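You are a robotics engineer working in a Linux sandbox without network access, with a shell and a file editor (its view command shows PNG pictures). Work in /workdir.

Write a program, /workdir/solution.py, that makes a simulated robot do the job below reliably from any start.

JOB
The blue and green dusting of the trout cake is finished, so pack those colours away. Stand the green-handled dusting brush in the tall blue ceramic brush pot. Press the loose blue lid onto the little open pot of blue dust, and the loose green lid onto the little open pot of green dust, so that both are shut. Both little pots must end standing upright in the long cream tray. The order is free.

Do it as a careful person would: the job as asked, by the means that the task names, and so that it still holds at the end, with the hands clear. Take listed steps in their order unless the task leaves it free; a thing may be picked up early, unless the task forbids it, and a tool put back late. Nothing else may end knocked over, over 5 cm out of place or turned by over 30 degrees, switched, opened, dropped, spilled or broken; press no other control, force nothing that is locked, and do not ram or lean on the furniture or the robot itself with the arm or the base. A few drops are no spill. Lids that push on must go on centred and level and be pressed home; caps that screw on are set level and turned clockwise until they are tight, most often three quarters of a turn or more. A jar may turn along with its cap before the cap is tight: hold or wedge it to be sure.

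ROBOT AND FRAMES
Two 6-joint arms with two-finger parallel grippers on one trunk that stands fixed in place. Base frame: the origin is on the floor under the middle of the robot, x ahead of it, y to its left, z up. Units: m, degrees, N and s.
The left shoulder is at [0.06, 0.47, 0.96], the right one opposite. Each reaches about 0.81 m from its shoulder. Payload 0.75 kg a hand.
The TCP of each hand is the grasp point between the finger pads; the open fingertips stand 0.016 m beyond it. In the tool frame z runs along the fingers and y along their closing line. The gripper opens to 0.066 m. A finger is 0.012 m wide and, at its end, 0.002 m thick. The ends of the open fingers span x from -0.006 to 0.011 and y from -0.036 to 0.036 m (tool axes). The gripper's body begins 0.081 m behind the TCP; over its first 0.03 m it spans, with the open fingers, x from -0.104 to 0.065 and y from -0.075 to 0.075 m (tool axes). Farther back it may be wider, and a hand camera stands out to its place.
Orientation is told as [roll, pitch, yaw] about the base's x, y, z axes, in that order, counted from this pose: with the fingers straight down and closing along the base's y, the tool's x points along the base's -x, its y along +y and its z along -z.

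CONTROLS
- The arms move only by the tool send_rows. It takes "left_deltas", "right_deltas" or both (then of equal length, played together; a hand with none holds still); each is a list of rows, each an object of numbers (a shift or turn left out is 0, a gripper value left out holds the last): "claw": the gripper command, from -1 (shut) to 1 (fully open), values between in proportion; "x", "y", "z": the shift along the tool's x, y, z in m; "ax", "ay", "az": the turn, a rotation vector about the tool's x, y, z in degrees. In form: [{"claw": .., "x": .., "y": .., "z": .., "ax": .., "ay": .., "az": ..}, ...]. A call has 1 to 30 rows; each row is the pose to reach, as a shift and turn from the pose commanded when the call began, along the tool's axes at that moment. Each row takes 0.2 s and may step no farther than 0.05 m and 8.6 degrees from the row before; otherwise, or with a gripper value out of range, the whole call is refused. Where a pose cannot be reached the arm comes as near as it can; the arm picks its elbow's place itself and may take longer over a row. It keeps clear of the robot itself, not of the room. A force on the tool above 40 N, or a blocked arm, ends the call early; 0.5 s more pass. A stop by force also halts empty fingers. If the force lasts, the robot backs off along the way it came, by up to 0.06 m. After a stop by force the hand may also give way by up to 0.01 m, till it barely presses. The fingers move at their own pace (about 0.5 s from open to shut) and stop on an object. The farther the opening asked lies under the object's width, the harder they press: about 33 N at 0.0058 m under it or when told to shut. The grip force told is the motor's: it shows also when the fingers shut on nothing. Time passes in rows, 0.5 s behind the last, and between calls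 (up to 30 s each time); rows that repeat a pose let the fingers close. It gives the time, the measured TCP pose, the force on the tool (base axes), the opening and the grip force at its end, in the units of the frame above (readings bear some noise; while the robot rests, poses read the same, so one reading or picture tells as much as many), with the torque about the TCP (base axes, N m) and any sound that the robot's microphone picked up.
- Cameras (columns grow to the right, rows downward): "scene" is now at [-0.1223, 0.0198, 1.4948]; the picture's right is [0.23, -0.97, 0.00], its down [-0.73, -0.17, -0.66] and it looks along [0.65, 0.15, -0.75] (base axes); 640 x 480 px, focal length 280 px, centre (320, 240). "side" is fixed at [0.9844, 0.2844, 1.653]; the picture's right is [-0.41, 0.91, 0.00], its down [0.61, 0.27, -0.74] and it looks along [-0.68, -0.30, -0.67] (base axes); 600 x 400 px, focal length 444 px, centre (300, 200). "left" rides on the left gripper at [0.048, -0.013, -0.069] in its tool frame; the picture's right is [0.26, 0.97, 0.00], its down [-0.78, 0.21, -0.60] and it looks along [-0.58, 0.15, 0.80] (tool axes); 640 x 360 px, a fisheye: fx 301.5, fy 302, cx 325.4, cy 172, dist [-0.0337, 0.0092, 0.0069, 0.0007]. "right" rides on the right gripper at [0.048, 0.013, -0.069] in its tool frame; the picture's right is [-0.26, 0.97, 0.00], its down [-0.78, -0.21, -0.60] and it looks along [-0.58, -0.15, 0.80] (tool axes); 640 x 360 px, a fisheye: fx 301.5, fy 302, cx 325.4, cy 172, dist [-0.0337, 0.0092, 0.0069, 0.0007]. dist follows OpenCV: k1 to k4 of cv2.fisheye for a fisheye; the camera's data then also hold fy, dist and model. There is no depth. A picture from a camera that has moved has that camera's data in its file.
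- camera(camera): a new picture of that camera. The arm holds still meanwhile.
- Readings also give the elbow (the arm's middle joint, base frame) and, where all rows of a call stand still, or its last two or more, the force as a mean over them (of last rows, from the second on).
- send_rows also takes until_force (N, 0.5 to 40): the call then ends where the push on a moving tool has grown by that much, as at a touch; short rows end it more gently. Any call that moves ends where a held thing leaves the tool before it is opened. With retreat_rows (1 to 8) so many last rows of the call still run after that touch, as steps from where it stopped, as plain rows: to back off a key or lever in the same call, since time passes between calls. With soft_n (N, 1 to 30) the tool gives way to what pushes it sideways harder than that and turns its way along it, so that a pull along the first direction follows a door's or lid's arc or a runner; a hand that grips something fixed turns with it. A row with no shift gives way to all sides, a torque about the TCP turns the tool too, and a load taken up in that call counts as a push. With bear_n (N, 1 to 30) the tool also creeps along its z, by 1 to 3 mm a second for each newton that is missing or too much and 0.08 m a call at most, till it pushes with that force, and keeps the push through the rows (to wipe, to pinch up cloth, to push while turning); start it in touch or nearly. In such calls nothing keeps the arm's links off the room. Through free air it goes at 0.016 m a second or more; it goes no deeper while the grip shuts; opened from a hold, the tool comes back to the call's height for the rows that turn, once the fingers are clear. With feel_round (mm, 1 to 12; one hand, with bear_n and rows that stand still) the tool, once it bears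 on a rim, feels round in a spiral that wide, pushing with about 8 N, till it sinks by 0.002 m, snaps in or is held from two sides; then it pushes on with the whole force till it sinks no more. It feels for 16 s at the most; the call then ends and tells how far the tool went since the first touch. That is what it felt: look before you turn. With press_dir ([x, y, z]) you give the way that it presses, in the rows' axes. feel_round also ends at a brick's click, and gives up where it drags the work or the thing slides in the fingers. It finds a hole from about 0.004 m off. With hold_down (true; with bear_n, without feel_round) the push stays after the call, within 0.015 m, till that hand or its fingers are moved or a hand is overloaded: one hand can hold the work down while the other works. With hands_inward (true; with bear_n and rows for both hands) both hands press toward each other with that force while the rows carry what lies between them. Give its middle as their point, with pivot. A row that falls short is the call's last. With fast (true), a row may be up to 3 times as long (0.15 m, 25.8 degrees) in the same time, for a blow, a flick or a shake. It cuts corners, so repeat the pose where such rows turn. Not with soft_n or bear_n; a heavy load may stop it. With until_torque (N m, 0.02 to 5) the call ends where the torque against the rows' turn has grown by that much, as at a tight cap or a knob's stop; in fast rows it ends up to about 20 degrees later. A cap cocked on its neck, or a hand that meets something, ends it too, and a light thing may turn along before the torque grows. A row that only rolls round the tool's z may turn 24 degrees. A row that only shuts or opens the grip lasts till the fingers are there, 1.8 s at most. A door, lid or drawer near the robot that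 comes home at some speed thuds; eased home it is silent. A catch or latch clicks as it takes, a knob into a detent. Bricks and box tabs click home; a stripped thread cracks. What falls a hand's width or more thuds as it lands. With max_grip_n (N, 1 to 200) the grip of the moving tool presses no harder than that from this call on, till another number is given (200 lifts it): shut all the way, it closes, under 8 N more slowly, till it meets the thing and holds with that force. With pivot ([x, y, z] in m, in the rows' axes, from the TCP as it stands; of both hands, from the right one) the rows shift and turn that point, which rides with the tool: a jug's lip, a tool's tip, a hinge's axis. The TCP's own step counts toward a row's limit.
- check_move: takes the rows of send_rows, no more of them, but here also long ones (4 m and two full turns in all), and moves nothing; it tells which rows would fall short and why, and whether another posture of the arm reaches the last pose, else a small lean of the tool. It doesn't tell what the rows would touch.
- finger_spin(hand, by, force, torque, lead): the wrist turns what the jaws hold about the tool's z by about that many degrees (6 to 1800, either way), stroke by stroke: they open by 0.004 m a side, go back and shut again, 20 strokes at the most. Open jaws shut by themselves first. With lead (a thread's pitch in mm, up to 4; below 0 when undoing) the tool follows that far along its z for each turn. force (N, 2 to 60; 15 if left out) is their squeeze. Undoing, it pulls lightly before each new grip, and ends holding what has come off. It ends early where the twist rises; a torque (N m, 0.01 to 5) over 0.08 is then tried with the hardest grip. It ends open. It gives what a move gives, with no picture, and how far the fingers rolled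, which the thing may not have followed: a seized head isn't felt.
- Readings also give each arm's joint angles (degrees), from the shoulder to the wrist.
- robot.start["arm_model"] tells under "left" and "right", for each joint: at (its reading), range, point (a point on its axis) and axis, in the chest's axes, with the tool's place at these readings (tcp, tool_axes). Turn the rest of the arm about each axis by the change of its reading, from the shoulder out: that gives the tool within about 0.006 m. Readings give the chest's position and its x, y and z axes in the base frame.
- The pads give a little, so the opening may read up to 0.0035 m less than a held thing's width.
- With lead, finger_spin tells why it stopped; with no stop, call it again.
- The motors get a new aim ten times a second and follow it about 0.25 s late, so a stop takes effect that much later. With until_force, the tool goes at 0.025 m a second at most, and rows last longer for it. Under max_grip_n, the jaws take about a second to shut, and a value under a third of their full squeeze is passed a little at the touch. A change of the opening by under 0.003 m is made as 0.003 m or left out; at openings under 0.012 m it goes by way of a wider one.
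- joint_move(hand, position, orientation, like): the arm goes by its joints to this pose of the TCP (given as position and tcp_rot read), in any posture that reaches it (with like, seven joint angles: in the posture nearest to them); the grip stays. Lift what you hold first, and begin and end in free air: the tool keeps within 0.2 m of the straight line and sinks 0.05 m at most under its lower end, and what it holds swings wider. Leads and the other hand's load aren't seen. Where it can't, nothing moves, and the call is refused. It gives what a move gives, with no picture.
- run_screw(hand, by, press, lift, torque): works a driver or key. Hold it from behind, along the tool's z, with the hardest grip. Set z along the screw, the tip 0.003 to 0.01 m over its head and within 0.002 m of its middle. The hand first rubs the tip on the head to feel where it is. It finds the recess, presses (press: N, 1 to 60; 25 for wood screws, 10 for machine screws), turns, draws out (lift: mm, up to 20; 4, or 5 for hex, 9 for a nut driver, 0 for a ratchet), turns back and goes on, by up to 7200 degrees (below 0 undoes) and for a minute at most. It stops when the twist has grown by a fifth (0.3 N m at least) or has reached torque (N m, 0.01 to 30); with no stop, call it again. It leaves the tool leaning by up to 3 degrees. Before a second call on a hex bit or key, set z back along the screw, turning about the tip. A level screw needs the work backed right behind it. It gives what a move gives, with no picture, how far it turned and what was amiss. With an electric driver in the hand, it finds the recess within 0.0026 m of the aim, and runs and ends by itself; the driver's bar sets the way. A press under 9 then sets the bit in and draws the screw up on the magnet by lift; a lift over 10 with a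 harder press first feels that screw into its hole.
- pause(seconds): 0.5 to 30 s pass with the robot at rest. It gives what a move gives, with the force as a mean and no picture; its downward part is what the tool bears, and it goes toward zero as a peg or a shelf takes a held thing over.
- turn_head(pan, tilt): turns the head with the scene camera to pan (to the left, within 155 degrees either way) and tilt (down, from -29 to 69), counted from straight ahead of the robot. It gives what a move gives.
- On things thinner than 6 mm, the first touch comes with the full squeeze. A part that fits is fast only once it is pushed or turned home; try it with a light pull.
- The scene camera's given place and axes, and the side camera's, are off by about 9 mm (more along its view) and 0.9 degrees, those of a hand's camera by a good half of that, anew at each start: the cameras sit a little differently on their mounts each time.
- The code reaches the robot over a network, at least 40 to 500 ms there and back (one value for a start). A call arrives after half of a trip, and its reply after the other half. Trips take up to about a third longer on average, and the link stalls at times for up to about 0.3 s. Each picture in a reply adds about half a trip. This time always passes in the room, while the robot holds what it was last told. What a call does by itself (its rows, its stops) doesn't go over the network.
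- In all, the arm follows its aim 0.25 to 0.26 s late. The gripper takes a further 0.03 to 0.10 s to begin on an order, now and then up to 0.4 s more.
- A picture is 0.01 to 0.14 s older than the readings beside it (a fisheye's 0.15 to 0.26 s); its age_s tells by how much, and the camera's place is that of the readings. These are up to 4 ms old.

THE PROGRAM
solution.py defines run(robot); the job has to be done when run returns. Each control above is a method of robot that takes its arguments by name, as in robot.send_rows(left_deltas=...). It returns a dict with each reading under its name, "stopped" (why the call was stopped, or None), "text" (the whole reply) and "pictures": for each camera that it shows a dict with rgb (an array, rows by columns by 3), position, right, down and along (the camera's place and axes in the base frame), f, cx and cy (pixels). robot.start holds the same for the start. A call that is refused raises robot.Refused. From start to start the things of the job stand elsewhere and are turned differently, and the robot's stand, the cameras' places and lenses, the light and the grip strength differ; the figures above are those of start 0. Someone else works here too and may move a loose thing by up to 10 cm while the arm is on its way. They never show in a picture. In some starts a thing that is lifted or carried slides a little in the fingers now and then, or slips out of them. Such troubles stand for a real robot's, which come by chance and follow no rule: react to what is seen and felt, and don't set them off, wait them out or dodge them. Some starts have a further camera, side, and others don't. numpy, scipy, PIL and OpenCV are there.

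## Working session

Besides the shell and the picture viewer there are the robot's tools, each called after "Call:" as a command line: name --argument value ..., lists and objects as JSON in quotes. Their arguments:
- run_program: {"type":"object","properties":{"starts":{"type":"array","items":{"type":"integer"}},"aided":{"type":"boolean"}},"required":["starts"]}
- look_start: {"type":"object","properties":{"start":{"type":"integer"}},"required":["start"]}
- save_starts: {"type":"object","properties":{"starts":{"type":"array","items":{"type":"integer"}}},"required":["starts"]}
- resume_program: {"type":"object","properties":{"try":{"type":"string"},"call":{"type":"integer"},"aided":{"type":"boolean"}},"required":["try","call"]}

Start 0 reads:
time: 0.0
left_position: [0.2841, 0.3074, 1.1917]
left_tcp_rot: [0.2, 0.4, -0.1]
left_force: [-0.6, 0.6, -0.6]
left_moment: [-0.02, 0.0, -0.03]
left_gripper_width: 0.0661
left_finger_force: 0.1
left_joint angles: [35.9, -10.1, 0.0, 75.3, 0.1, 115.3, 35.8]
left_elbow: [0.0649, 0.4661, 1.2659]
right_position: [0.3003, -0.4697, 1.1578]
right_tcp_rot: [0.1, 0.4, -0.2]
right_force: [-0.9, -0.6, 0.8]
right_moment: [0.01, 0.07, -0.01]
right_gripper_width: 0.0661
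right_finger_force: 0.0
right_joint angles: [-0.1, -19.3, 0.0, 90.9, 0.1, 108.9, 0.1]
right_elbow: [0.0171, -0.4699, 1.263]
chest position: [-0.0002, -0.0, 0.96]
chest axes: [[1.0, 0.0, 0.0], [0.0, 1.0, 0.0], [0.0, 0.0, 1.0]]
head pan, tilt: [13.2, 48.4]
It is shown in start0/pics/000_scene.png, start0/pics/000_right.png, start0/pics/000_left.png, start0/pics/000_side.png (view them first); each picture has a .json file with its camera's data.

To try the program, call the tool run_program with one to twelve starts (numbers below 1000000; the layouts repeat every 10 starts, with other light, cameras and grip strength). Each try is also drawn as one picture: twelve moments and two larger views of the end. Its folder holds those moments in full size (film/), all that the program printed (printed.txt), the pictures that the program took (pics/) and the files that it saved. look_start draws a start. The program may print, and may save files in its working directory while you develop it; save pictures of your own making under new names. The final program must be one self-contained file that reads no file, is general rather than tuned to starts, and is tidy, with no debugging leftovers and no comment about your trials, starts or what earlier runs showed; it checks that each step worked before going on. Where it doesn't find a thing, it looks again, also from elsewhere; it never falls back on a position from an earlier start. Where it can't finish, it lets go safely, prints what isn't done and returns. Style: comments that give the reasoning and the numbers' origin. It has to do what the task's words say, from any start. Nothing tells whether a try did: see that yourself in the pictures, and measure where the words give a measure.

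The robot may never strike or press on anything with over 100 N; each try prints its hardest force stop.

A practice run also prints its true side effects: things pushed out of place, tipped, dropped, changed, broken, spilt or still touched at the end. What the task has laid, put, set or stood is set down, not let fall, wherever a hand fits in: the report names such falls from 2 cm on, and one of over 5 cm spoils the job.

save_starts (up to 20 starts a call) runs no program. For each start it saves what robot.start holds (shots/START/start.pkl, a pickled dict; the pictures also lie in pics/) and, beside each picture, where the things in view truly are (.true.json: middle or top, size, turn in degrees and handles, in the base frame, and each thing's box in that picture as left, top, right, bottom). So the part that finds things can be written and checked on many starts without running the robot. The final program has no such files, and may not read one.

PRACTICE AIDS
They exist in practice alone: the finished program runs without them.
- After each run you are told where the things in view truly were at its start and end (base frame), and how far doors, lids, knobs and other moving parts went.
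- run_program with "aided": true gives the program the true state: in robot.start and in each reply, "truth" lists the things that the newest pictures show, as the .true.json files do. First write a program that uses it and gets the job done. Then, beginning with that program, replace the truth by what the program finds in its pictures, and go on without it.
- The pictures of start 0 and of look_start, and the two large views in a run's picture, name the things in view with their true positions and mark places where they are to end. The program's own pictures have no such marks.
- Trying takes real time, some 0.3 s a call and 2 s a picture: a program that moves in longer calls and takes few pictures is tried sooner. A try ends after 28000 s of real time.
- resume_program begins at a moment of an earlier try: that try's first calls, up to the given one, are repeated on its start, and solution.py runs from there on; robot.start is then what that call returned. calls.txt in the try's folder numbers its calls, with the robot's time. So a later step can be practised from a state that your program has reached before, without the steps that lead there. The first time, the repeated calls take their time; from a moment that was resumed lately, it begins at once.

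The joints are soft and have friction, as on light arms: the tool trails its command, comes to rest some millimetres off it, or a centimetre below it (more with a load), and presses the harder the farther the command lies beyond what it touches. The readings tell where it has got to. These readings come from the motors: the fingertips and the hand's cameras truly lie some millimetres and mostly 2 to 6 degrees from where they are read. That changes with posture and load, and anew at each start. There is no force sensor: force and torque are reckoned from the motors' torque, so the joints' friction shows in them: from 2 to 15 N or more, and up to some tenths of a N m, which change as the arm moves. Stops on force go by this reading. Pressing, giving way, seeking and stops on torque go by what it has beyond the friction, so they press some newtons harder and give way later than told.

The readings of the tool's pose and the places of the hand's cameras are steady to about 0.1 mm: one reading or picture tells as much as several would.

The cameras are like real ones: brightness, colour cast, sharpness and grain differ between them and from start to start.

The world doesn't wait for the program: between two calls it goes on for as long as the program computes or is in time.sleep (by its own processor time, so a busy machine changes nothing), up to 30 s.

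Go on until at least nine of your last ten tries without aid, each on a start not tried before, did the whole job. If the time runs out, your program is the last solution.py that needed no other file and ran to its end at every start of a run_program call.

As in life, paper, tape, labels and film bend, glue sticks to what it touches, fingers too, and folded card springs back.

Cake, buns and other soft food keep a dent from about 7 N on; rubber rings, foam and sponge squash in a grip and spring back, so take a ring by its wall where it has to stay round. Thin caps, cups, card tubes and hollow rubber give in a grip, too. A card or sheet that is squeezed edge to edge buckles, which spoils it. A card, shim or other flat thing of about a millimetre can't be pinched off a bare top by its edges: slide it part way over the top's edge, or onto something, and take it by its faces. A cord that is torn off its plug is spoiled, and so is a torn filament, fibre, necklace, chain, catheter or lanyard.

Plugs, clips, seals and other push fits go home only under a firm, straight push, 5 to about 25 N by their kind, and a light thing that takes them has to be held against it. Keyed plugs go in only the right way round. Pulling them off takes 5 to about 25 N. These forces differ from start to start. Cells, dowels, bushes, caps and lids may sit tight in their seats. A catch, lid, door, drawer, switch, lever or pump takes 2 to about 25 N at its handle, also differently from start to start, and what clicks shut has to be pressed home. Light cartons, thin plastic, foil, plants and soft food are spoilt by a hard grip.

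```bash
cd /workdir; ls -laR . | head -50; cat start0/pics/*.json; nproc; python3 -c "import cv2, scipy, numpy; print(cv2.__version__, scipy.__version__, numpy.__version__)"
```

```text
.:
total 16
drwxr-xr-x  4 agent agent 4096 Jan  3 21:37 .
drwxr-xr-x 22 root  root  4096 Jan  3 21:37 ..
drwxr-xr-x  2 agent agent 4096 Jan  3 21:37 pics
drwxr-xr-x  3 agent agent 4096 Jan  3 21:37 start0

./pics:
total 8
drwxr-xr-x 2 agent agent 4096 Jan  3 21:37 .
drwxr-xr-x 4 agent agent 4096 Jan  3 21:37 ..

./start0:
total 12
drwxr-xr-x 3 agent agent 4096 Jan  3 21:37 .
drwxr-xr-x 4 agent agent 4096 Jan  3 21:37 ..
drwxr-xr-x 2 agent agent 4096 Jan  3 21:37 pics

./start0/pics:
total 1596
drwxr-xr-x 2 agent agent   4096 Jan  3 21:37 .
drwxr-xr-x 3 agent agent   4096 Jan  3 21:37 ..
-rw-r--r-- 1 agent agent    272 Jan  1  1970 000_left.json
-rw-r--r-- 1 agent agent 355259 Jan  1  1970 000_left.png
-rw-r--r-- 1 agent agent    274 Jan  1  1970 000_right.json
-rw-r--r-- 1 agent agent 308634 Jan  1  1970 000_right.png
-rw-r--r-- 1 agent agent    199 Jan  1  1970 000_scene.json
-rw-r--r-- 1 agent agent 517184 Jan  1  1970 000_scene.png
-rw-r--r-- 1 agent agent    197 Jan  1  1970 000_side.json
-rw-r--r-- 1 agent agent 420594 Jan  1  1970 000_side.png
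{"position": [0.2367, 0.2933, 1.261], "right": [-0.255, 0.9669, 0.0049], "down": [0.7795, 0.2025, 0.5929], "along": [0.5722, 0.1551, -0.8053], "f": 301.5, "cx": 325.4, "cy": 172.0, "fy": 302.0, "dist": [-0.0337, 0.0092, 0.0069, 0.0007], "model": "fisheye", "age_s": 0.234}{"position": [0.2536, -0.4582, 1.2272], "right": [0.2586, 0.966, 0.0001], "down": [0.7791, -0.2087, 0.5911], "along": [0.5711, -0.1528, -0.8066], "f": 301.5, "cx": 325.4, "cy": 172.0, "fy": 302.0, "dist": [-0.0337, 0.0092, 0.0069, 0.0007], "model": "fisheye", "age_s": 0.19}{"position": [-0.1223, 0.0198, 1.4948], "right": [0.2283, -0.9736, 0.0], "down": [-0.7276, -0.1706, -0.6644], "along": [0.6469, 0.1517, -0.7474], "f": 279.7, "cx": 320.0, "cy": 240.0, "age_s": 0.038}{"position": [0.9844, 0.2844, 1.653], "right": [-0.4093, 0.9124, 0.0], "down": [0.6124, 0.2747, -0.7413], "along": [-0.6764, -0.3034, -0.6712], "f": 444.2, "cx": 300.0, "cy": 200.0, "age_s": 0.081}2
4.12.0 1.16.1 2.3.5
```

View /workdir/start0/pics/000_scene.png

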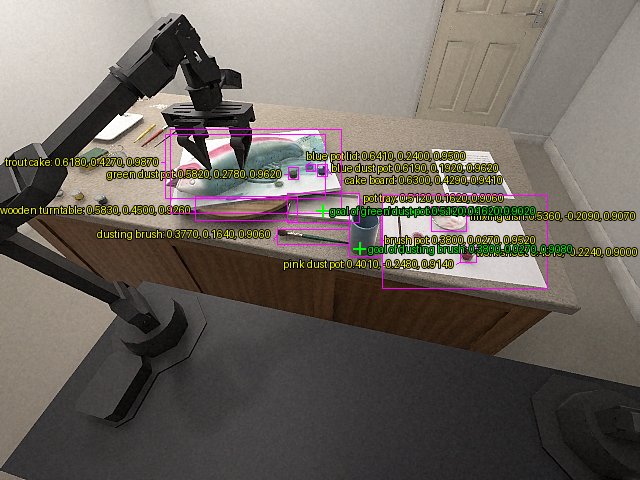

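View /workdir/start0/pics/000_right.png

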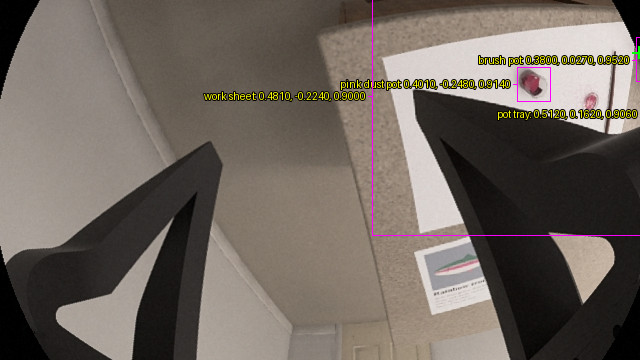

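View /workdir/start0/pics/000_left.png

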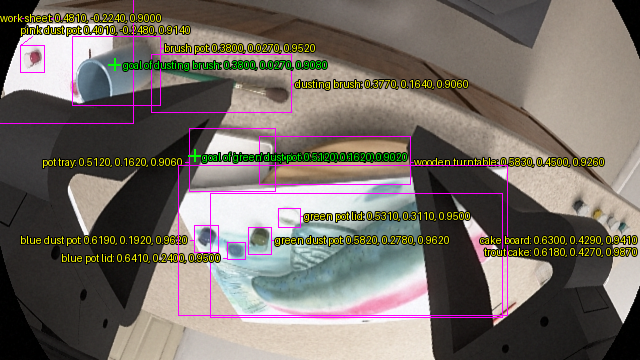

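View /workdir/start0/pics/000_side.png

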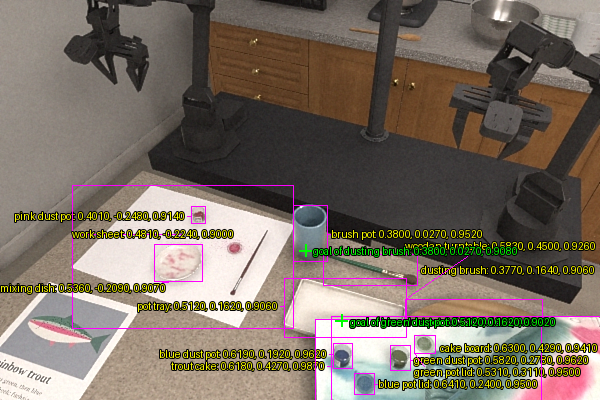

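Call:
save_starts --starts '[0,1,2,3,4,5,6,7,8,9,10,11,12,13,14,15,16,17,18,19]'

```text
shots/0: start.pkl, pics/000_scene.true.json, pics/000_right.true.json, pics/000_left.true.json, pics/000_side.true.json
shots/1: start.pkl, pics/000_scene.true.json, pics/000_right.true.json, pics/000_left.true.json, pics/000_side.true.json
shots/2: start.pkl, pics/000_scene.true.json, pics/000_right.true.json, pics/000_left.true.json, pics/000_side.true.json
shots/3: start.pkl, pics/000_scene.true.json, pics/000_right.true.json, pics/000_left.true.json, pics/000_side.true.json
shots/4: start.pkl, pics/000_scene.true.json, pics/000_right.true.json, pics/000_left.true.json, pics/000_side.true.json
shots/5: start.pkl, pics/000_scene.true.json, pics/000_right.true.json, pics/000_left.true.json, pics/000_side.true.json
shots/6: start.pkl, pics/000_scene.true.json, pics/000_right.true.json, pics/000_left.true.json, pics/000_side.true.json
shots/7: start.pkl, pics/000_scene.true.json, pics/000_right.true.json, pics/000_left.true.json, pics/000_side.true.json
shots/8: start.pkl, pics/000_scene.true.json, pics/000_right.true.json, pics/000_left.true.json, pics/000_side.true.json
shots/9: start.pkl, pics/000_scene.true.json, pics/000_right.true.json, pics/000_left.true.json, pics/000_side.true.json
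shots/10: start.pkl, pics/000_scene.true.json, pics/000_right.true.json, pics/000_left.true.json, pics/000_side.true.json
shots/11: start.pkl, pics/000_scene.true.json, pics/000_right.true.json, pics/000_left.true.json, pics/000_side.true.json
shots/12: start.pkl, pics/000_scene.true.json, pics/000_right.true.json, pics/000_left.true.json, pics/000_side.true.json
shots/13: start.pkl, pics/000_scene.true.json, pics/000_right.true.json, pics/000_left.true.json, pics/000_side.true.json
shots/14: start.pkl, pics/000_scene.true.json, pics/000_right.true.json, pics/000_left.true.json, pics/000_side.true.json
shots/15: start.pkl, pics/000_scene.true.json, pics/000_right.true.json, pics/000_left.true.json, pics/000_side.true.json
shots/16: start.pkl, pics/000_scene.true.json, pics/000_right.true.json, pics/000_left.true.json, pics/000_side.true.json
shots/17: start.pkl, pics/000_scene.true.json, pics/000_right.true.json, pics/000_left.true.json, pics/000_side.true.json
shots/18: start.pkl, pics/000_scene.true.json, pics/000_right.true.json, pics/000_left.true.json, pics/000_side.true.json
shots/19: start.pkl, pics/000_scene.true.json, pics/000_right.true.json, pics/000_left.true.json, pics/000_side.true.json
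```

```bash
cd /workdir; ls shots/0 shots/0/pics; cat shots/0/pics/000_scene.true.json; echo; cat shots/0/pics/000_left.true.json; python3 -c "
import pickle
d=pickle.load(open('shots/0/start.pkl','rb'))
for k,v in d.items():
    if k=='pictures':
        for c,p in v.items(): print(c,{a:(b if a!='rgb' else b.shape) for a,b in p.items()})
    else: print(k,':',v)
"
```

```text
shots/0:
pics
start.pkl

shots/0/pics:
000_left.json
000_left.png
000_left.true.json
000_right.json
000_right.png
000_right.true.json
000_scene.json
000_scene.png
000_scene.true.json
000_side.json
000_side.png
000_side.true.json
{"time_s": 0.0, "things": [{"name": "dusting brush", "centre": [0.377, 0.164, 0.906], "size": [0.021, 0.02, 0.205], "yaw": 2.0, "tilt": 92, "foot_top_z": [0.892, 0.92], "box": [277, 229, 349, 244]}, {"name": "brush pot", "centre": [0.38, 0.027, 0.952], "size": [0.07, 0.07, 0.105], "yaw": 89.0, "tilt": 0, "foot_top_z": [0.899, 1.004], "box": [349, 210, 380, 256]}, {"name": "blue dust pot", "centre": [0.619, 0.192, 0.962], "size": [0.029, 0.029, 0.028], "yaw": 56.0, "tilt": 0, "foot_top_z": [0.947, 0.976], "box": [317, 164, 327, 176]}, {"name": "pot tray", "top": [0.512, 0.162, 0.902], "size": [0.2, 0.1], "yaw": -84.0}, {"name": "green dust pot", "centre": [0.582, 0.278, 0.962], "size": [0.029, 0.029, 0.028], "yaw": 30.0, "tilt": 0, "foot_top_z": [0.947, 0.976], "box": [288, 167, 298, 179]}, {"name": "pink dust pot", "centre": [0.401, -0.248, 0.914], "size": [0.029, 0.029, 0.028], "yaw": 109.0, "tilt": 0, "foot_top_z": [0.9, 0.928], "box": [460, 247, 476, 262]}, {"name": "green pot lid", "centre": [0.531, 0.311, 0.95], "size": [0.034, 0.034, 0.005], "yaw": 89.0, "tilt": 0, "foot_top_z": [0.947, 0.952]}, {"name": "pot tray", "centre": [0.512, 0.162, 0.906], "size": [0.215, 0.115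, 0.014], "yaw": -84.0, "tilt": 0, "foot_top_z": [0.899, 0.913], "box": [287, 193, 359, 222]}, {"name": "work sheet", "centre": [0.481, -0.224, 0.9], "corners": [[0.324, -0.033, 0.899], [0.348, -0.432, 0.9], [0.638, -0.415, 0.9], [0.614, -0.015, 0.9]], "top_z": 0.9, "own_corners": [[0.638, -0.415, 0.9], [0.614, -0.015, 0.9], [0.324, -0.033, 0.899], [0.348, -0.432, 0.9]], "lies_open": 1.0, "box": [382, 195, 547, 288]}, {"name": "trout cake", "centre": [0.618, 0.427, 0.987], "size": [0.497, 0.314, 0.08], "yaw": 114.0, "tilt": 0, "foot_top_z": [0.947, 1.027], "box": [165, 134, 325, 198]}, {"name": "wooden turntable", "centre": [0.583, 0.45, 0.926], "handles": [[0.392, 0.532, 0.926]], "moves": "turns", "axis": [0.0, 0.0, 1.0], "pivot": [0.583, 0.45, 0.917], "now": -0.0, "shut_open": [0.0, 360.0], "box": [195, 196, 297, 220]}, {"name": "mixing dish", "centre": [0.536, -0.209, 0.907], "size": [0.1, 0.098, 0.014], "yaw": 89.0, "tilt": 0, "foot_top_z": [0.9, 0.914], "box": [431, 206, 466, 231]}, {"name": "blue pot lid", "centre": [0.641, 0.24, 0.95], "size": [0.034, 0.034, 0.005], "yaw": 89.0, "tilt": 0, "foot_top_z": [0.947, 0.952], "box": [306, 164, 315, 171]}, {"name": "cake board", "centre": [0.63, 0.429, 0.941], "size": [0.508, 0.378, 0.012], "yaw": 114.0, "tilt": 0, "foot_top_z": [0.935, 0.947], "box": [170, 129, 341, 213]}]}
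{"time_s": 0.0, "things": [{"name": "dusting brush", "centre": [0.377, 0.164, 0.906], "size": [0.021, 0.02, 0.205], "yaw": 2.0, "tilt": 92, "foot_top_z": [0.892, 0.92], "box": [151, 54, 291, 112]}, {"name": "brush pot", "centre": [0.38, 0.027, 0.952], "size": [0.07, 0.07, 0.105], "yaw": 89.0, "tilt": 0, "foot_top_z": [0.899, 1.004], "box": [72, 36, 160, 105]}, {"name": "blue dust pot", "centre": [0.619, 0.192, 0.962], "size": [0.029, 0.029, 0.028], "yaw": 56.0, "tilt": 0, "foot_top_z": [0.947, 0.976], "box": [194, 225, 218, 252]}, {"name": "pot tray", "top": [0.512, 0.162, 0.902], "size": [0.2, 0.1], "yaw": -84.0}, {"name": "green dust pot", "centre": [0.582, 0.278, 0.962], "size": [0.029, 0.029, 0.028], "yaw": 30.0, "tilt": 0, "foot_top_z": [0.947, 0.976], "box": [248, 227, 271, 254]}, {"name": "pink dust pot", "centre": [0.401, -0.248, 0.914], "size": [0.029, 0.029, 0.028], "yaw": 109.0, "tilt": 0, "foot_top_z": [0.9, 0.928], "box": [20, 45, 44, 72]}, {"name": "green pot lid", "centre": [0.531, 0.311, 0.95], "size": [0.034, 0.034, 0.005], "yaw": 89.0, "tilt": 0, "foot_top_z": [0.947, 0.952], "box": [278, 208, 300, 227]}, {"name": "pot tray", "centre": [0.512, 0.162, 0.906], "size": [0.215, 0.115, 0.014], "yaw": -84.0, "tilt": 0, "foot_top_z": [0.899, 0.913], "box": [189, 128, 275, 191]}, {"name": "work sheet", "centre": [0.481, -0.224, 0.9], "corners": [[0.324, -0.033, 0.899], [0.348, -0.432, 0.9], [0.638, -0.415, 0.9], [0.614, -0.015, 0.9]], "top_z": 0.9, "own_corners": [[0.638, -0.415, 0.9], [0.614, -0.015, 0.9], [0.324, -0.033, 0.899], [0.348, -0.432, 0.9]], "lies_open": 1.0, "box": [-10, -30, 133, 123]}, {"name": "trout cake", "centre": [0.618, 0.427, 0.987], "size": [0.497, 0.314, 0.08], "yaw": 114.0, "tilt": 0, "foot_top_z": [0.947, 1.027], "box": [210, 193, 502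, 317]}, {"name": "wooden turntable", "centre": [0.583, 0.45, 0.926], "handles": [[0.392, 0.532, 0.926]], "moves": "turns", "axis": [0.0, 0.0, 1.0], "pivot": [0.583, 0.45, 0.917], "now": -0.0, "shut_open": [0.0, 360.0], "box": [259, 136, 410, 184]}, {"name": "mixing dish", "centre": [0.536, -0.209, 0.907], "size": [0.1, 0.098, 0.014], "yaw": 89.0, "tilt": 0, "foot_top_z": [0.9, 0.914]}, {"name": "blue pot lid", "centre": [0.641, 0.24, 0.95], "size": [0.034, 0.034, 0.005], "yaw": 89.0, "tilt": 0, "foot_top_z": [0.947, 0.952], "box": [227, 242, 245, 259]}, {"name": "cake board", "centre": [0.63, 0.429, 0.941], "size": [0.508, 0.378, 0.012], "yaw": 114.0, "tilt": 0, "foot_top_z": [0.935, 0.947], "box": [178, 165, 507, 315]}]}stopped : None
text : time: 0.0
left_position: [0.2841, 0.3074, 1.1917]
left_tcp_rot: [0.2, 0.4, -0.1]
left_force: [-0.6, 0.6, -0.6]
left_moment: [-0.02, 0.0, -0.03]
left_gripper_width: 0.0661
left_finger_force: 0.1
left_joint angles: [35.9, -10.1, 0.0, 75.3, 0.1, 115.3, 35.8]
left_elbow: [0.0649, 0.4661, 1.2659]
right_position: [0.3003, -0.4697, 1.1578]
right_tcp_rot: [0.1, 0.4, -0.2]
right_force: [-0.9, -0.6, 0.8]
right_moment: [0.01, 0.07, -0.01]
right_gripper_width: 0.0661
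right_finger_force: 0.0
right_joint angles: [-0.1, -19.3, 0.0, 90.9, 0.1, 108.9, 0.1]
right_elbow: [0.0171, -0.4699, 1.263]
chest position: [-0.0002, -0.0, 0.96]
chest axes: [[1.0, 0.0, 0.0], [0.0, 1.0, 0.0], [0.0, 0.0, 1.0]]
head pan, tilt: [13.2, 48.4]
time : 0.0
left_position : [0.2841, 0.3074, 1.1917]
left_tcp_rot : [0.2, 0.4, -0.1]
left_force : [-0.6, 0.6, -0.6]
left_moment : [-0.02, 0.0, -0.03]
left_gripper_width : 0.0661
left_finger_force : 0.1
left_joint angles : [35.9, -10.1, 0.0, 75.3, 0.1, 115.3, 35.8]
left_elbow : [0.0649, 0.4661, 1.2659]
right_position : [0.3003, -0.4697, 1.1578]
right_tcp_rot : [0.1, 0.4, -0.2]
right_force : [-0.9, -0.6, 0.8]
right_moment : [0.01, 0.07, -0.01]
right_gripper_width : 0.0661
right_finger_force : 0.0
right_joint angles : [-0.1, -19.3, 0.0, 90.9, 0.1, 108.9, 0.1]
right_elbow : [0.0171, -0.4699, 1.263]
chest position : [-0.0002, -0.0, 0.96]
chest axes : [[1.0, 0.0, 0.0], [0.0, 1.0, 0.0], [0.0, 0.0, 1.0]]
head pan, tilt : [13.2, 48.4]
scene {'position': array([-0.1223,  0.0198,  1.4948]), 'right': array([ 0.2283, -0.9736,  0.    ]), 'down': array([-0.7276, -0.1706, -0.6644]), 'along': array([ 0.6469,  0.1517, -0.7474]), 'f': 279.7, 'cx': 320.0, 'cy': 240.0, 'age_s': 0.038, 'rgb': (480, 640, 3)}
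right {'position': array([ 0.2536, -0.4582,  1.2272]), 'right': array([2.586e-01, 9.660e-01, 1.000e-04]), 'down': array([ 0.7791, -0.2087,  0.5911]), 'along': array([ 0.5711, -0.1528, -0.8066]), 'f': 301.5, 'cx': 325.4, 'cy': 172.0, 'fy': 302.0, 'dist': array([-0.0337,  0.0092,  0.0069,  0.0007]), 'model': 'fisheye', 'age_s': 0.19, 'rgb': (360, 640, 3)}
left {'position': array([0.2367, 0.2933, 1.261 ]), 'right': array([-0.255 ,  0.9669,  0.0049]), 'down': array([0.7795, 0.2025, 0.5929]), 'along': array([ 0.5722,  0.1551, -0.8053]), 'f': 301.5, 'cx': 325.4, 'cy': 172.0, 'fy': 302.0, 'dist': array([-0.0337,  0.0092,  0.0069,  0.0007]), 'model': 'fisheye', 'age_s': 0.234, 'rgb': (360, 640, 3)}
side {'position': array([0.9844, 0.2844, 1.653 ]), 'right': array([-0.4093,  0.9124,  0.    ]), 'down': array([ 0.6124,  0.2747, -0.7413]), 'along': array([-0.6764, -0.3034, -0.6712]), 'f': 444.2, 'cx': 300.0, 'cy': 200.0, 'age_s': 0.081, 'rgb': (400, 600, 3)}
arm_model : {'left': {'at': [35.92, -10.1, 0.0, 75.27, 0.09, 115.29, 35.82], 'range': [[-175.0, 175.0], [-104.0, 70.0], [0.0, 0.0], [2.0, 178.0], [-175.0, 175.0], [-105.0, 126.0], [-175.0, 175.0]], 'point': [[0.06, 0.47, -0.048], [0.06, 0.47, 0.0], [0.06, 0.47, 0.0], [0.0649, 0.4665, 0.3058], [0.2119, 0.36, 0.3898], [0.2854, 0.3067, 0.4318], [0.2846, 0.3071, 0.327]], 'axis': [[0.0, 0.0, -1.0], [0.5867, 0.8098, 0.0], [0.0, 0.0, 0.0], [0.5867, 0.8098, 0.0], [-0.735, 0.5325, -0.4199], [0.5872, 0.8094, -0.0014], [0.0073, -0.0036, 1.0]], 'slides': [False, False, False, False, False, False, False], 'tcp': [0.284, 0.3074, 0.232], 'tool_axes': [[-1.0, 0.0017, 0.0065], [0.0017, 1.0, 0.0036], [-0.0065, 0.0036, -1.0]]}, 'right': {'at': [-0.07, -19.26, 0.0, 90.86, 0.12, 108.85, 0.11], 'range': [[-175.0, 175.0], [-104.0, 70.0], [0.0, 0.0], [2.0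, 178.0], [-175.0, 175.0], [-105.0, 126.0], [-175.0, 175.0]], 'point': [[0.06, -0.47, -0.0481], [0.06, -0.47, 0.0], [0.06, -0.47, 0.0], [0.0173, -0.47, 0.3029], [0.2071, -0.4702, 0.366], [0.3019, -0.4703, 0.3975], [0.3011, -0.4701, 0.2928]], 'axis': [[0.0, 0.0, 1.0], [0.0011, 1.0, 0.0], [0.0, 0.0, 0.0], [0.0011, 1.0, 0.0], [0.9489, -0.0011, 0.3156], [0.0005, 1.0, 0.0019], [-0.0079, 0.0019, -1.0]], 'slides': [False, False, False, False, False, False, False], 'tcp': [0.3004, -0.4699, 0.1978], 'tool_axes': [[-1.0, 0.0032, 0.0072], [0.0032, 1.0, 0.0019], [-0.0071, 0.0019, -1.0]]}}
```

```bash
cd /workdir; cat > tr.py <<'E'
import json,glob,pickle
def truth(s):
    T={}
    for f in sorted(glob.glob(f'shots/{s}/pics/*.true.json')):
        for t in json.load(open(f))['things']:
            n=t['name']+('_top' if 'top' in t else '')
            T.setdefault(n,t)
    return T
def start(s): return pickle.load(open(f'shots/{s}/start.pkl','rb'))
if __name__=='__main__':
  for s in range(20):
    T=truth(s); d=start(s)
    print('==',s,d['left_position'],d['right_position'],d['head pan, tilt'],d['chest position'],list(d['pictures']),d['pictures']['scene']['f'],d['pictures']['scene']['position'],d['pictures']['left']['f'])
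    for n in sorted(T):
        t=T[n]
        if s<11: print('   ',n,t.get('centre',t.get('top')),t.get('size'),t.get('yaw'),t.get('tilt'),t.get('foot_top_z'))
E
python3 tr.py
python3 -c "
from PIL import Image
for a in (0,1):
  im=Image.new('RGB',(1920,960))
  for i in range(6):
    s=a*6+i
    im.paste(Image.open(f'shots/{s}/pics/000_scene.png'),((i%3)*640,(i//3)*480))
  im.save(f'pics/m{a}.png')
"
```

```text
== 0 [0.2841, 0.3074, 1.1917] [0.3003, -0.4697, 1.1578] [13.2, 48.4] [-0.0002, -0.0, 0.96] ['scene', 'right', 'left', 'side'] 279.7 [-0.1223  0.0198  1.4948] 301.5
    blue dust pot [0.619, 0.192, 0.962] [0.029, 0.029, 0.028] 56.0 0 [0.947, 0.976]
    blue pot lid [0.641, 0.24, 0.95] [0.034, 0.034, 0.005] 89.0 0 [0.947, 0.952]
    brush pot [0.38, 0.027, 0.952] [0.07, 0.07, 0.105] 89.0 0 [0.899, 1.004]
    cake board [0.63, 0.429, 0.941] [0.508, 0.378, 0.012] 114.0 0 [0.935, 0.947]
    dusting brush [0.377, 0.164, 0.906] [0.021, 0.02, 0.205] 2.0 92 [0.892, 0.92]
    green dust pot [0.582, 0.278, 0.962] [0.029, 0.029, 0.028] 30.0 0 [0.947, 0.976]
    green pot lid [0.531, 0.311, 0.95] [0.034, 0.034, 0.005] 89.0 0 [0.947, 0.952]
    mixing dish [0.536, -0.209, 0.907] [0.1, 0.098, 0.014] 89.0 0 [0.9, 0.914]
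    pink dust pot [0.401, -0.248, 0.914] [0.029, 0.029, 0.028] 109.0 0 [0.9, 0.928]
    pot tray [0.512, 0.162, 0.906] [0.215, 0.115, 0.014] -84.0 0 [0.899, 0.913]
    pot tray_top [0.512, 0.162, 0.902] [0.2, 0.1] -84.0 None None
    trout cake [0.618, 0.427, 0.987] [0.497, 0.314, 0.08] 114.0 0 [0.947, 1.027]
    wooden turntable [0.583, 0.45, 0.926] None None None None
    work sheet [0.481, -0.224, 0.9] None None None None
== 1 [0.2806, 0.3112, 1.1911] [0.3004, -0.4695, 1.1575] [16.2, 44.1] [0.0001, 0.0002, 0.9598] ['scene', 'right', 'left', 'side'] 270.7 [-0.1194  0.0255  1.5014] 301.5
    blue dust pot [0.602, 0.23, 0.961] [0.029, 0.029, 0.028] 63.0 0 [0.946, 0.975]
    blue pot lid [0.618, 0.28, 0.949] [0.034, 0.034, 0.005] 96.0 0 [0.946, 0.952]
    brush pot [0.45, 0.065, 0.951] [0.07, 0.07, 0.105] -174.0 0 [0.898, 1.003]
    cake board [0.586, 0.467, 0.94] [0.508, 0.378, 0.012] 121.0 0 [0.934, 0.946]
    dusting brush [0.365, 0.174, 0.905] [0.021, 0.02, 0.205] 9.0 92 [0.891, 0.919]
    green dust pot [0.556, 0.311, 0.961] [0.029, 0.029, 0.028] 37.0 0 [0.946, 0.975]
    green pot lid [0.502, 0.338, 0.949] [0.034, 0.034, 0.005] 96.0 0 [0.946, 0.952]
    pink dust pot [0.436, -0.232, 0.913] [0.029, 0.029, 0.028] 116.0 0 [0.899, 0.927]
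    pot tray_top [0.616, 0.185, 0.901] [0.2, 0.1] 111.0 None None
    trout cake [0.574, 0.463, 0.986] [0.497, 0.314, 0.08] 121.0 0 [0.946, 1.026]
    wooden turntable [0.537, 0.482, 0.925] None None None None
    work sheet [0.513, -0.199, 0.899] None None None None
== 2 [0.3003, 0.4704, 1.1897] [0.2591, -0.3292, 1.1926] [-26.7, 30.2] [0.0001, -0.0001, 0.96] ['scene', 'right', 'left', 'side'] 245.1 [-0.1164 -0.0456  1.525 ] 301.5
    blue dust pot [0.566, -0.547, 0.962] [0.029, 0.029, 0.028] 52.0 0 [0.948, 0.977]
    brush pot [0.316, -0.694, 0.953] [0.07, 0.07, 0.105] 85.0 0 [0.9, 1.005]
    cake board [0.594, -0.311, 0.942] [0.508, 0.378, 0.012] 110.0 0 [0.936, 0.948]
    dusting brush [0.323, -0.557, 0.907] [0.021, 0.02, 0.205] -2.0 92 [0.893, 0.92]
    green dust pot [0.536, -0.458, 0.962] [0.029, 0.029, 0.028] 26.0 0 [0.948, 0.977]
    green pot lid [0.488, -0.422, 0.951] [0.034, 0.034, 0.005] 85.0 0 [0.948, 0.953]
    pot tray_top [0.549, -0.624, 0.903] [0.2, 0.1] 110.0 None None
    ramekin [0.578, 0.444, 0.923] [0.09, 0.088, 0.046] 85.0 0 [0.9, 0.946]
    teal dust pot [0.392, 0.378, 0.914] [0.029, 0.029, 0.028] 85.0 0 [0.9, 0.929]
    teal pot lid [0.392, 0.378, 0.928] [0.034, 0.034, 0.005] 85.0 0 [0.925, 0.93]
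    trout cake [0.582, -0.312, 0.988] [0.497, 0.314, 0.08] 110.0 0 [0.948, 1.028]
    white dust pot [0.386, 0.299, 0.914] [0.029, 0.029, 0.028] 85.0 0 [0.9, 0.929]
    white pot lid [0.386, 0.299, 0.928] [0.034, 0.034, 0.005] 85.0 0 [0.925, 0.93]
    wooden turntable [0.549, -0.286, 0.927] None None None None
    yellow dust pot [0.379, 0.219, 0.914] [0.029, 0.029, 0.028] 85.0 0 [0.9, 0.929]
    yellow pot lid [0.379, 0.219, 0.928] [0.034, 0.034, 0.005] 85.0 0 [0.925, 0.93]
== 3 [0.3016, 0.2908, 1.1905] [0.3002, -0.4701, 1.1581] [5.1, 40.6] [0.0, 0.0001, 0.9599] ['scene', 'right', 'left', 'side'] 252.2 [-0.1131  0.0083  1.5071] 301.5
    blue dust pot [0.633, 0.158, 0.961] [0.029, 0.029, 0.028] 56.0 0 [0.946, 0.975]
    blue pot lid [0.655, 0.206, 0.949] [0.034, 0.034, 0.005] 89.0 0 [0.946, 0.951]
    brush pot [0.392, -0.004, 0.951] [0.07, 0.07, 0.105] 89.0 0 [0.898, 1.003]
    cake board [0.647, 0.395, 0.94] [0.508, 0.378, 0.012] 114.0 0 [0.934, 0.946]
    dusting brush [0.391, 0.134, 0.905] [0.021, 0.02, 0.205] 2.0 92 [0.891, 0.919]
    green dust pot [0.597, 0.245, 0.961] [0.029, 0.029, 0.028] 30.0 0 [0.946, 0.975]
    green pot lid [0.547, 0.278, 0.949] [0.034, 0.034, 0.005] 89.0 0 [0.946, 0.951]
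    mixing dish [0.545, -0.242, 0.906] [0.1, 0.098, 0.014] 89.0 0 [0.899, 0.913]
    pink dust pot [0.41, -0.279, 0.913] [0.029, 0.029, 0.028] 109.0 0 [0.899, 0.927]
    pink pot lid [0.457, -0.155, 0.901] [0.034, 0.034, 0.005] 89.0 180 [0.899, 0.904]
    pot tray [0.563, 0.104, 0.905] [0.215, 0.115, 0.014] -74.0 0 [0.898, 0.912]
    pot tray_top [0.563, 0.104, 0.901] [0.2, 0.1] -74.0 None None
    trout cake [0.635, 0.393, 0.986] [0.497, 0.314, 0.08] 114.0 0 [0.946, 1.026]
    wooden turntable [0.6, 0.417, 0.925] None None None None
    work sheet [0.49, -0.256, 0.899] None None None None
== 4 [0.3019, 0.2905, 1.202] [0.3, -0.4702, 1.1574] [5.6, 53.6] [-0.0002, 0.0, 0.9601] ['scene', 'right', 'left', 'side'] 305.1 [-0.1263  0.008   1.4871] 301.5
    blue dust pot [0.564, 0.252, 0.972] [0.029, 0.029, 0.028] 60.0 0 [0.958, 0.986]
    blue pot lid [0.583, 0.301, 0.961] [0.034, 0.034, 0.005] 93.0 0 [0.958, 0.963]
    brush pot [0.336, 0.073, 0.962] [0.07, 0.07, 0.105] 93.0 0 [0.91, 1.015]
    cake board [0.561, 0.489, 0.952] [0.508, 0.378, 0.012] 118.0 0 [0.946, 0.958]
    dusting brush [0.325, 0.21, 0.917] [0.021, 0.02, 0.205] 6.0 92 [0.903, 0.93]
    flat brush [0.426, -0.023, 0.914] [0.011, 0.007, 0.19] -81.0 90 [0.91, 0.917]
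    green dust pot [0.522, 0.336, 0.972] [0.029, 0.029, 0.028] 34.0 0 [0.958, 0.986]
    green pot lid [0.47, 0.365, 0.961] [0.034, 0.034, 0.005] 93.0 0 [0.958, 0.963]
    mixing dish [0.507, -0.153, 0.917] [0.1, 0.098, 0.014] 93.0 0 [0.91, 0.924]
    pink dust pot [0.374, -0.201, 0.925] [0.029, 0.029, 0.028] 113.0 0 [0.91, 0.939]
    pot tray [0.515, 0.155, 0.917] [0.215, 0.115, 0.014] -161.0 0 [0.91, 0.924]
    pot tray_top [0.515, 0.155, 0.913] [0.2, 0.1] -161.0 None None
    trout cake [0.549, 0.487, 0.998] [0.497, 0.314, 0.08] 118.0 0 [0.958, 1.038]
    wooden turntable [0.512, 0.508, 0.937] None None None None
    work sheet [0.453, -0.171, 0.91] None None None None
== 5 [0.2474, 0.3382, 1.2006] [0.3004, -0.4698, 1.1585] [21.5, 45.0] [0.0, 0.0, 0.9601] ['scene', 'right', 'left', 'side'] 266.0 [-0.1229  0.0331  1.5001] 301.5
    blue dust pot [0.564, 0.272, 0.97] [0.029, 0.029, 0.028] 64.0 0 [0.956, 0.984]
    blue pot lid [0.58, 0.322, 0.958] [0.034, 0.034, 0.005] 97.0 0 [0.956, 0.961]
    brush pot [0.348, 0.078, 0.96] [0.07, 0.07, 0.105] 97.0 0 [0.908, 1.013]
    cake board [0.545, 0.508, 0.95] [0.508, 0.378, 0.012] 122.0 0 [0.944, 0.956]
    dusting brush [0.328, 0.214, 0.914] [0.021, 0.02, 0.205] 10.0 92 [0.9, 0.928]
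    green dust pot [0.517, 0.353, 0.97] [0.029, 0.029, 0.028] 38.0 0 [0.956, 0.984]
    green pot lid [0.463, 0.379, 0.958] [0.034, 0.034, 0.005] 97.0 0 [0.956, 0.961]
    pink dust pot [0.404, -0.192, 0.922] [0.029, 0.029, 0.028] 117.0 0 [0.908, 0.936]
    pot tray_top [0.609, 0.208, 0.911] [0.2, 0.1] -34.0 None None
    trout cake [0.534, 0.505, 0.995] [0.497, 0.314, 0.08] 122.0 0 [0.956, 1.035]
    wooden turntable [0.496, 0.524, 0.935] None None None None
    work sheet [0.48, -0.158, 0.908] None None None None
== 6 [0.2735, 0.2259, 1.1925] [0.3002, -0.4703, 1.1576] [-2.5, 51.1] [-0.0001, 0.0001, 0.96] ['scene', 'right', 'left', 'side'] 262.8 [-0.123  -0.0036  1.4907] 301.5
    blue dust pot [0.651, 0.227, 0.963] [0.029, 0.029, 0.028] 56.0 0 [0.949, 0.977]
    brush pot [0.41, 0.067, 0.953] [0.07, 0.07, 0.105] 89.0 0 [0.901, 1.006]
    dusting brush [0.409, 0.204, 0.907] [0.021, 0.02, 0.205] 1.0 92 [0.893, 0.921]
    flat brush [0.491, -0.036, 0.904] [0.011, 0.007, 0.19] -85.0 90 [0.901, 0.908]
    green dust pot [0.616, 0.314, 0.963] [0.029, 0.029, 0.028] 30.0 0 [0.949, 0.977]
    green pot lid [0.566, 0.348, 0.951] [0.034, 0.034, 0.005] 89.0 0 [0.949, 0.954]
    pink dust pot [0.426, -0.209, 0.915] [0.029, 0.029, 0.028] 109.0 0 [0.901, 0.929]
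    pot tray [0.595, 0.146, 0.908] [0.215, 0.115, 0.014] -159.0 0 [0.901, 0.915]
    pot tray_top [0.595, 0.146, 0.904] [0.2, 0.1] -159.0 None None
    work sheet [0.507, -0.186, 0.901] None None None None
== 7 [0.3071, 0.3272, 1.1972] [0.3002, -0.4704, 1.1581] [33.7, 38.5] [0.0001, 0.0, 0.96] ['scene', 'right', 'left', 'side'] 245.7 [-0.1271  0.0532  1.5106] 301.5
    blue dust pot [0.662, 0.235, 0.967] [0.029, 0.029, 0.028] 54.0 0 [0.953, 0.981]
    brush pot [0.418, 0.079, 0.957] [0.07, 0.07, 0.105] 87.0 0 [0.905, 1.01]
    dusting brush [0.42, 0.216, 0.911] [0.021, 0.02, 0.205] 0.0 92 [0.897, 0.925]
    green dust pot [0.629, 0.323, 0.967] [0.029, 0.029, 0.028] 28.0 0 [0.953, 0.981]
    green pot lid [0.579, 0.357, 0.955] [0.034, 0.034, 0.005] 87.0 0 [0.953, 0.958]
    pink dust pot [0.43, -0.197, 0.919] [0.029, 0.029, 0.028] 107.0 0 [0.905, 0.933]
    pot tray_top [0.663, 0.177, 0.908] [0.2, 0.1] 12.0 None None
    trout cake [0.67, 0.47, 0.992] [0.497, 0.314, 0.08] 112.0 0 [0.953, 1.032]
    work sheet [0.511, -0.175, 0.905] None None None None
== 8 [0.3004, 0.4697, 1.1937] [0.2716, -0.2283, 1.1982] [-12.9, 52.4] [-0.0, -0.0, 0.96] ['scene', 'right', 'left', 'side'] 244.7 [-0.1265 -0.0184  1.4889] 301.5
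    black dust pot [0.384, 0.529, 0.921] [0.029, 0.029, 0.028] 84.0 0 [0.906, 0.935]
    black pot lid [0.384, 0.529, 0.934] [0.034, 0.034, 0.005] 84.0 0 [0.931, 0.936]
    blue dust pot [0.567, -0.151, 0.969] [0.029, 0.029, 0.028] 51.0 0 [0.954, 0.983]
    blue pot lid [0.593, -0.105, 0.957] [0.034, 0.034, 0.005] 84.0 0 [0.954, 0.959]
    brush pot [0.391, -0.277, 0.959] [0.07, 0.07, 0.105] -115.0 0 [0.906, 1.011]
    dusting brush [0.324, -0.157, 0.913] [0.021, 0.02, 0.205] -3.0 92 [0.899, 0.927]
    flat brush [0.389, -0.401, 0.91] [0.011, 0.007, 0.19] -90.0 90 [0.906, 0.914]
    green dust pot [0.538, -0.061, 0.969] [0.029, 0.029, 0.028] 25.0 0 [0.954, 0.983]
    green pot lid [0.491, -0.024, 0.957] [0.034, 0.034, 0.005] 84.0 0 [0.954, 0.959]
    pink pot lid [0.368, -0.449, 0.909] [0.034, 0.034, 0.005] 84.0 180 [0.907, 0.912]
    pot tray_top [0.582, -0.206, 0.909] [0.2, 0.1] 157.0 None None
    teal dust pot [0.409, 0.777, 0.921] [0.029, 0.029, 0.028] 84.0 0 [0.906, 0.935]
    water glass [0.57, 0.581, 0.944] [0.068, 0.066, 0.075] 84.0 0 [0.906, 0.981]
    white dust pot [0.401, 0.698, 0.921] [0.029, 0.029, 0.028] 84.0 0 [0.906, 0.935]
    yellow dust pot [0.393, 0.618, 0.921] [0.029, 0.029, 0.028] 84.0 0 [0.906, 0.935]
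    yellow pot lid [0.393, 0.618, 0.934] [0.034, 0.034, 0.005] 84.0 0 [0.931, 0.936]
== 9 [0.2685, 0.2316, 1.2018] [0.2999, -0.4706, 1.1577] [18.9, 44.5] [0.0001, 0.0001, 0.96] ['scene', 'right', 'left', 'side'] 272.1 [-0.121   0.0294  1.5009] 301.5
    blue dust pot [0.581, 0.191, 0.971] [0.029, 0.029, 0.028] 58.0 0 [0.957, 0.986]
    blue pot lid [0.602, 0.239, 0.96] [0.034, 0.034, 0.005] 91.0 0 [0.957, 0.962]
    brush pot [0.347, 0.019, 0.962] [0.07, 0.07, 0.105] 91.0 0 [0.909, 1.014]
    cake board [0.586, 0.428, 0.951] [0.508, 0.378, 0.012] 116.0 0 [0.945, 0.957]
    dusting brush [0.341, 0.157, 0.916] [0.021, 0.02, 0.205] 4.0 92 [0.902, 0.929]
    green dust pot [0.542, 0.276, 0.971] [0.029, 0.029, 0.028] 32.0 0 [0.957, 0.986]
    green pot lid [0.491, 0.307, 0.96] [0.034, 0.034, 0.005] 91.0 0 [0.957, 0.962]
    mixing dish [0.51, -0.213, 0.916] [0.1, 0.098, 0.014] 91.0 0 [0.909, 0.924]
    pink dust pot [0.376, -0.255, 0.924] [0.029, 0.029, 0.028] 111.0 0 [0.909, 0.938]
    pink pot lid [0.419, -0.129, 0.912] [0.034, 0.034, 0.005] 91.0 180 [0.909, 0.915]
    pot tray [0.53, 0.104, 0.916] [0.215, 0.115, 0.014] 79.0 0 [0.909, 0.923]
    pot tray_top [0.53, 0.104, 0.912] [0.2, 0.1] 79.0 None None
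    trout cake [0.574, 0.426, 0.997] [0.497, 0.314, 0.08] 116.0 0 [0.957, 1.037]
    wooden turntable [0.538, 0.448, 0.936] None None None None
    work sheet [0.456, -0.229, 0.909] None None None None
== 10 [0.2798, 0.311, 1.195] [0.3004, -0.4699, 1.1578] [12.3, 35.9] [0.0, -0.0, 0.96] ['scene', 'right', 'left', 'side'] 239.1 [-0.1114  0.0208  1.5149] 301.5
    blue dust pot [0.619, 0.192, 0.964] [0.029, 0.029, 0.028] 56.0 0 [0.95, 0.979]
    blue pot lid [0.641, 0.24, 0.953] [0.034, 0.034, 0.005] 89.0 0 [0.95, 0.955]
    brush pot [0.38, 0.027, 0.955] [0.07, 0.07, 0.105] 89.0 0 [0.902, 1.007]
    dusting brush [0.377, 0.164, 0.909] [0.021, 0.02, 0.205] 2.0 92 [0.895, 0.923]
    green dust pot [0.582, 0.278, 0.964] [0.029, 0.029, 0.028] 30.0 0 [0.95, 0.979]
    green pot lid [0.531, 0.311, 0.953] [0.034, 0.034, 0.005] 89.0 0 [0.95, 0.955]
    mixing dish [0.536, -0.209, 0.91] [0.1, 0.098, 0.014] 89.0 0 [0.902, 0.917]
    pink dust pot [0.401, -0.248, 0.917] [0.029, 0.029, 0.028] 109.0 0 [0.902, 0.931]
    pot tray [0.512, 0.162, 0.909] [0.215, 0.115, 0.014] -84.0 0 [0.902, 0.916]
    pot tray_top [0.512, 0.162, 0.905] [0.2, 0.1] -84.0 None None
    trout cake [0.618, 0.427, 0.99] [0.497, 0.314, 0.08] 114.0 0 [0.95, 1.03]
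    wooden turntable [0.583, 0.45, 0.929] None None None None
    work sheet [0.481, -0.224, 0.902] None None None None
== 11 [0.3041, 0.2882, 1.2016] [0.3004, -0.4695, 1.1575] [15.6, 46.4] [-0.0, -0.0001, 0.9601] ['scene', 'right', 'left', 'side'] 242.7 [-0.1214  0.024   1.4978] 301.5
== 12 [0.3003, 0.4705, 1.189] [0.2841, -0.3722, 1.1917] [-50.8, 30.9] [0.0, -0.0002, 0.9602] ['scene', 'right', 'left', 'side'] 302.9 [-0.1431 -0.0784  1.5237] 301.5
== 13 [0.2983, 0.1923, 1.1887] [0.3002, -0.47, 1.1582] [5.4, 45.1] [-0.0, -0.0002, 0.9598] ['scene', 'right', 'left', 'side'] 270.9 [-0.1171  0.0085  1.4999] 301.5
== 14 [0.297, 0.2957, 1.1835] [0.3003, -0.4705, 1.1574] [11.5, 46.9] [0.0, -0.0, 0.96] ['scene', 'right', 'left', 'side'] 241.6 [-0.1202  0.0176  1.497 ] 301.5
== 15 [0.2945, 0.2983, 1.1834] [0.3002, -0.4701, 1.1584] [1.5, 36.2] [0.0001, -0.0001, 0.96] ['scene', 'right', 'left', 'side'] 306.9 [-0.1093  0.0027  1.5144] 301.5
== 16 [0.2857, 0.3064, 1.1951] [0.3002, -0.4703, 1.1576] [26.9, 49.6] [0.0, 0.0, 0.9599] ['scene', 'right', 'left', 'side'] 253.8 [-0.1306  0.0387  1.493 ] 301.5
== 17 [0.2699, 0.23, 1.1914] [0.3002, -0.4702, 1.1581] [-0.4, 52.4] [-0.0, 0.0, 0.96] ['scene', 'right', 'left', 'side'] 258.9 [-1.2450e-01 -6.0000e-04  1.4888e+00] 301.5
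== 18 [0.3005, 0.4697, 1.1859] [0.2673, -0.233, 1.1904] [-19.8, 48.5] [0.0001, 0.0001, 0.9599] ['scene', 'right', 'left', 'side'] 260.7 [-0.1253 -0.0295  1.4946] 301.5
== 19 [0.2751, 0.2242, 1.1991] [0.3, -0.4704, 1.1578] [15.2, 44.6] [0.0, -0.0001, 0.9599] ['scene', 'right', 'left', 'side'] 323.8 [-0.1194  0.0238  1.5007] 301.5
```

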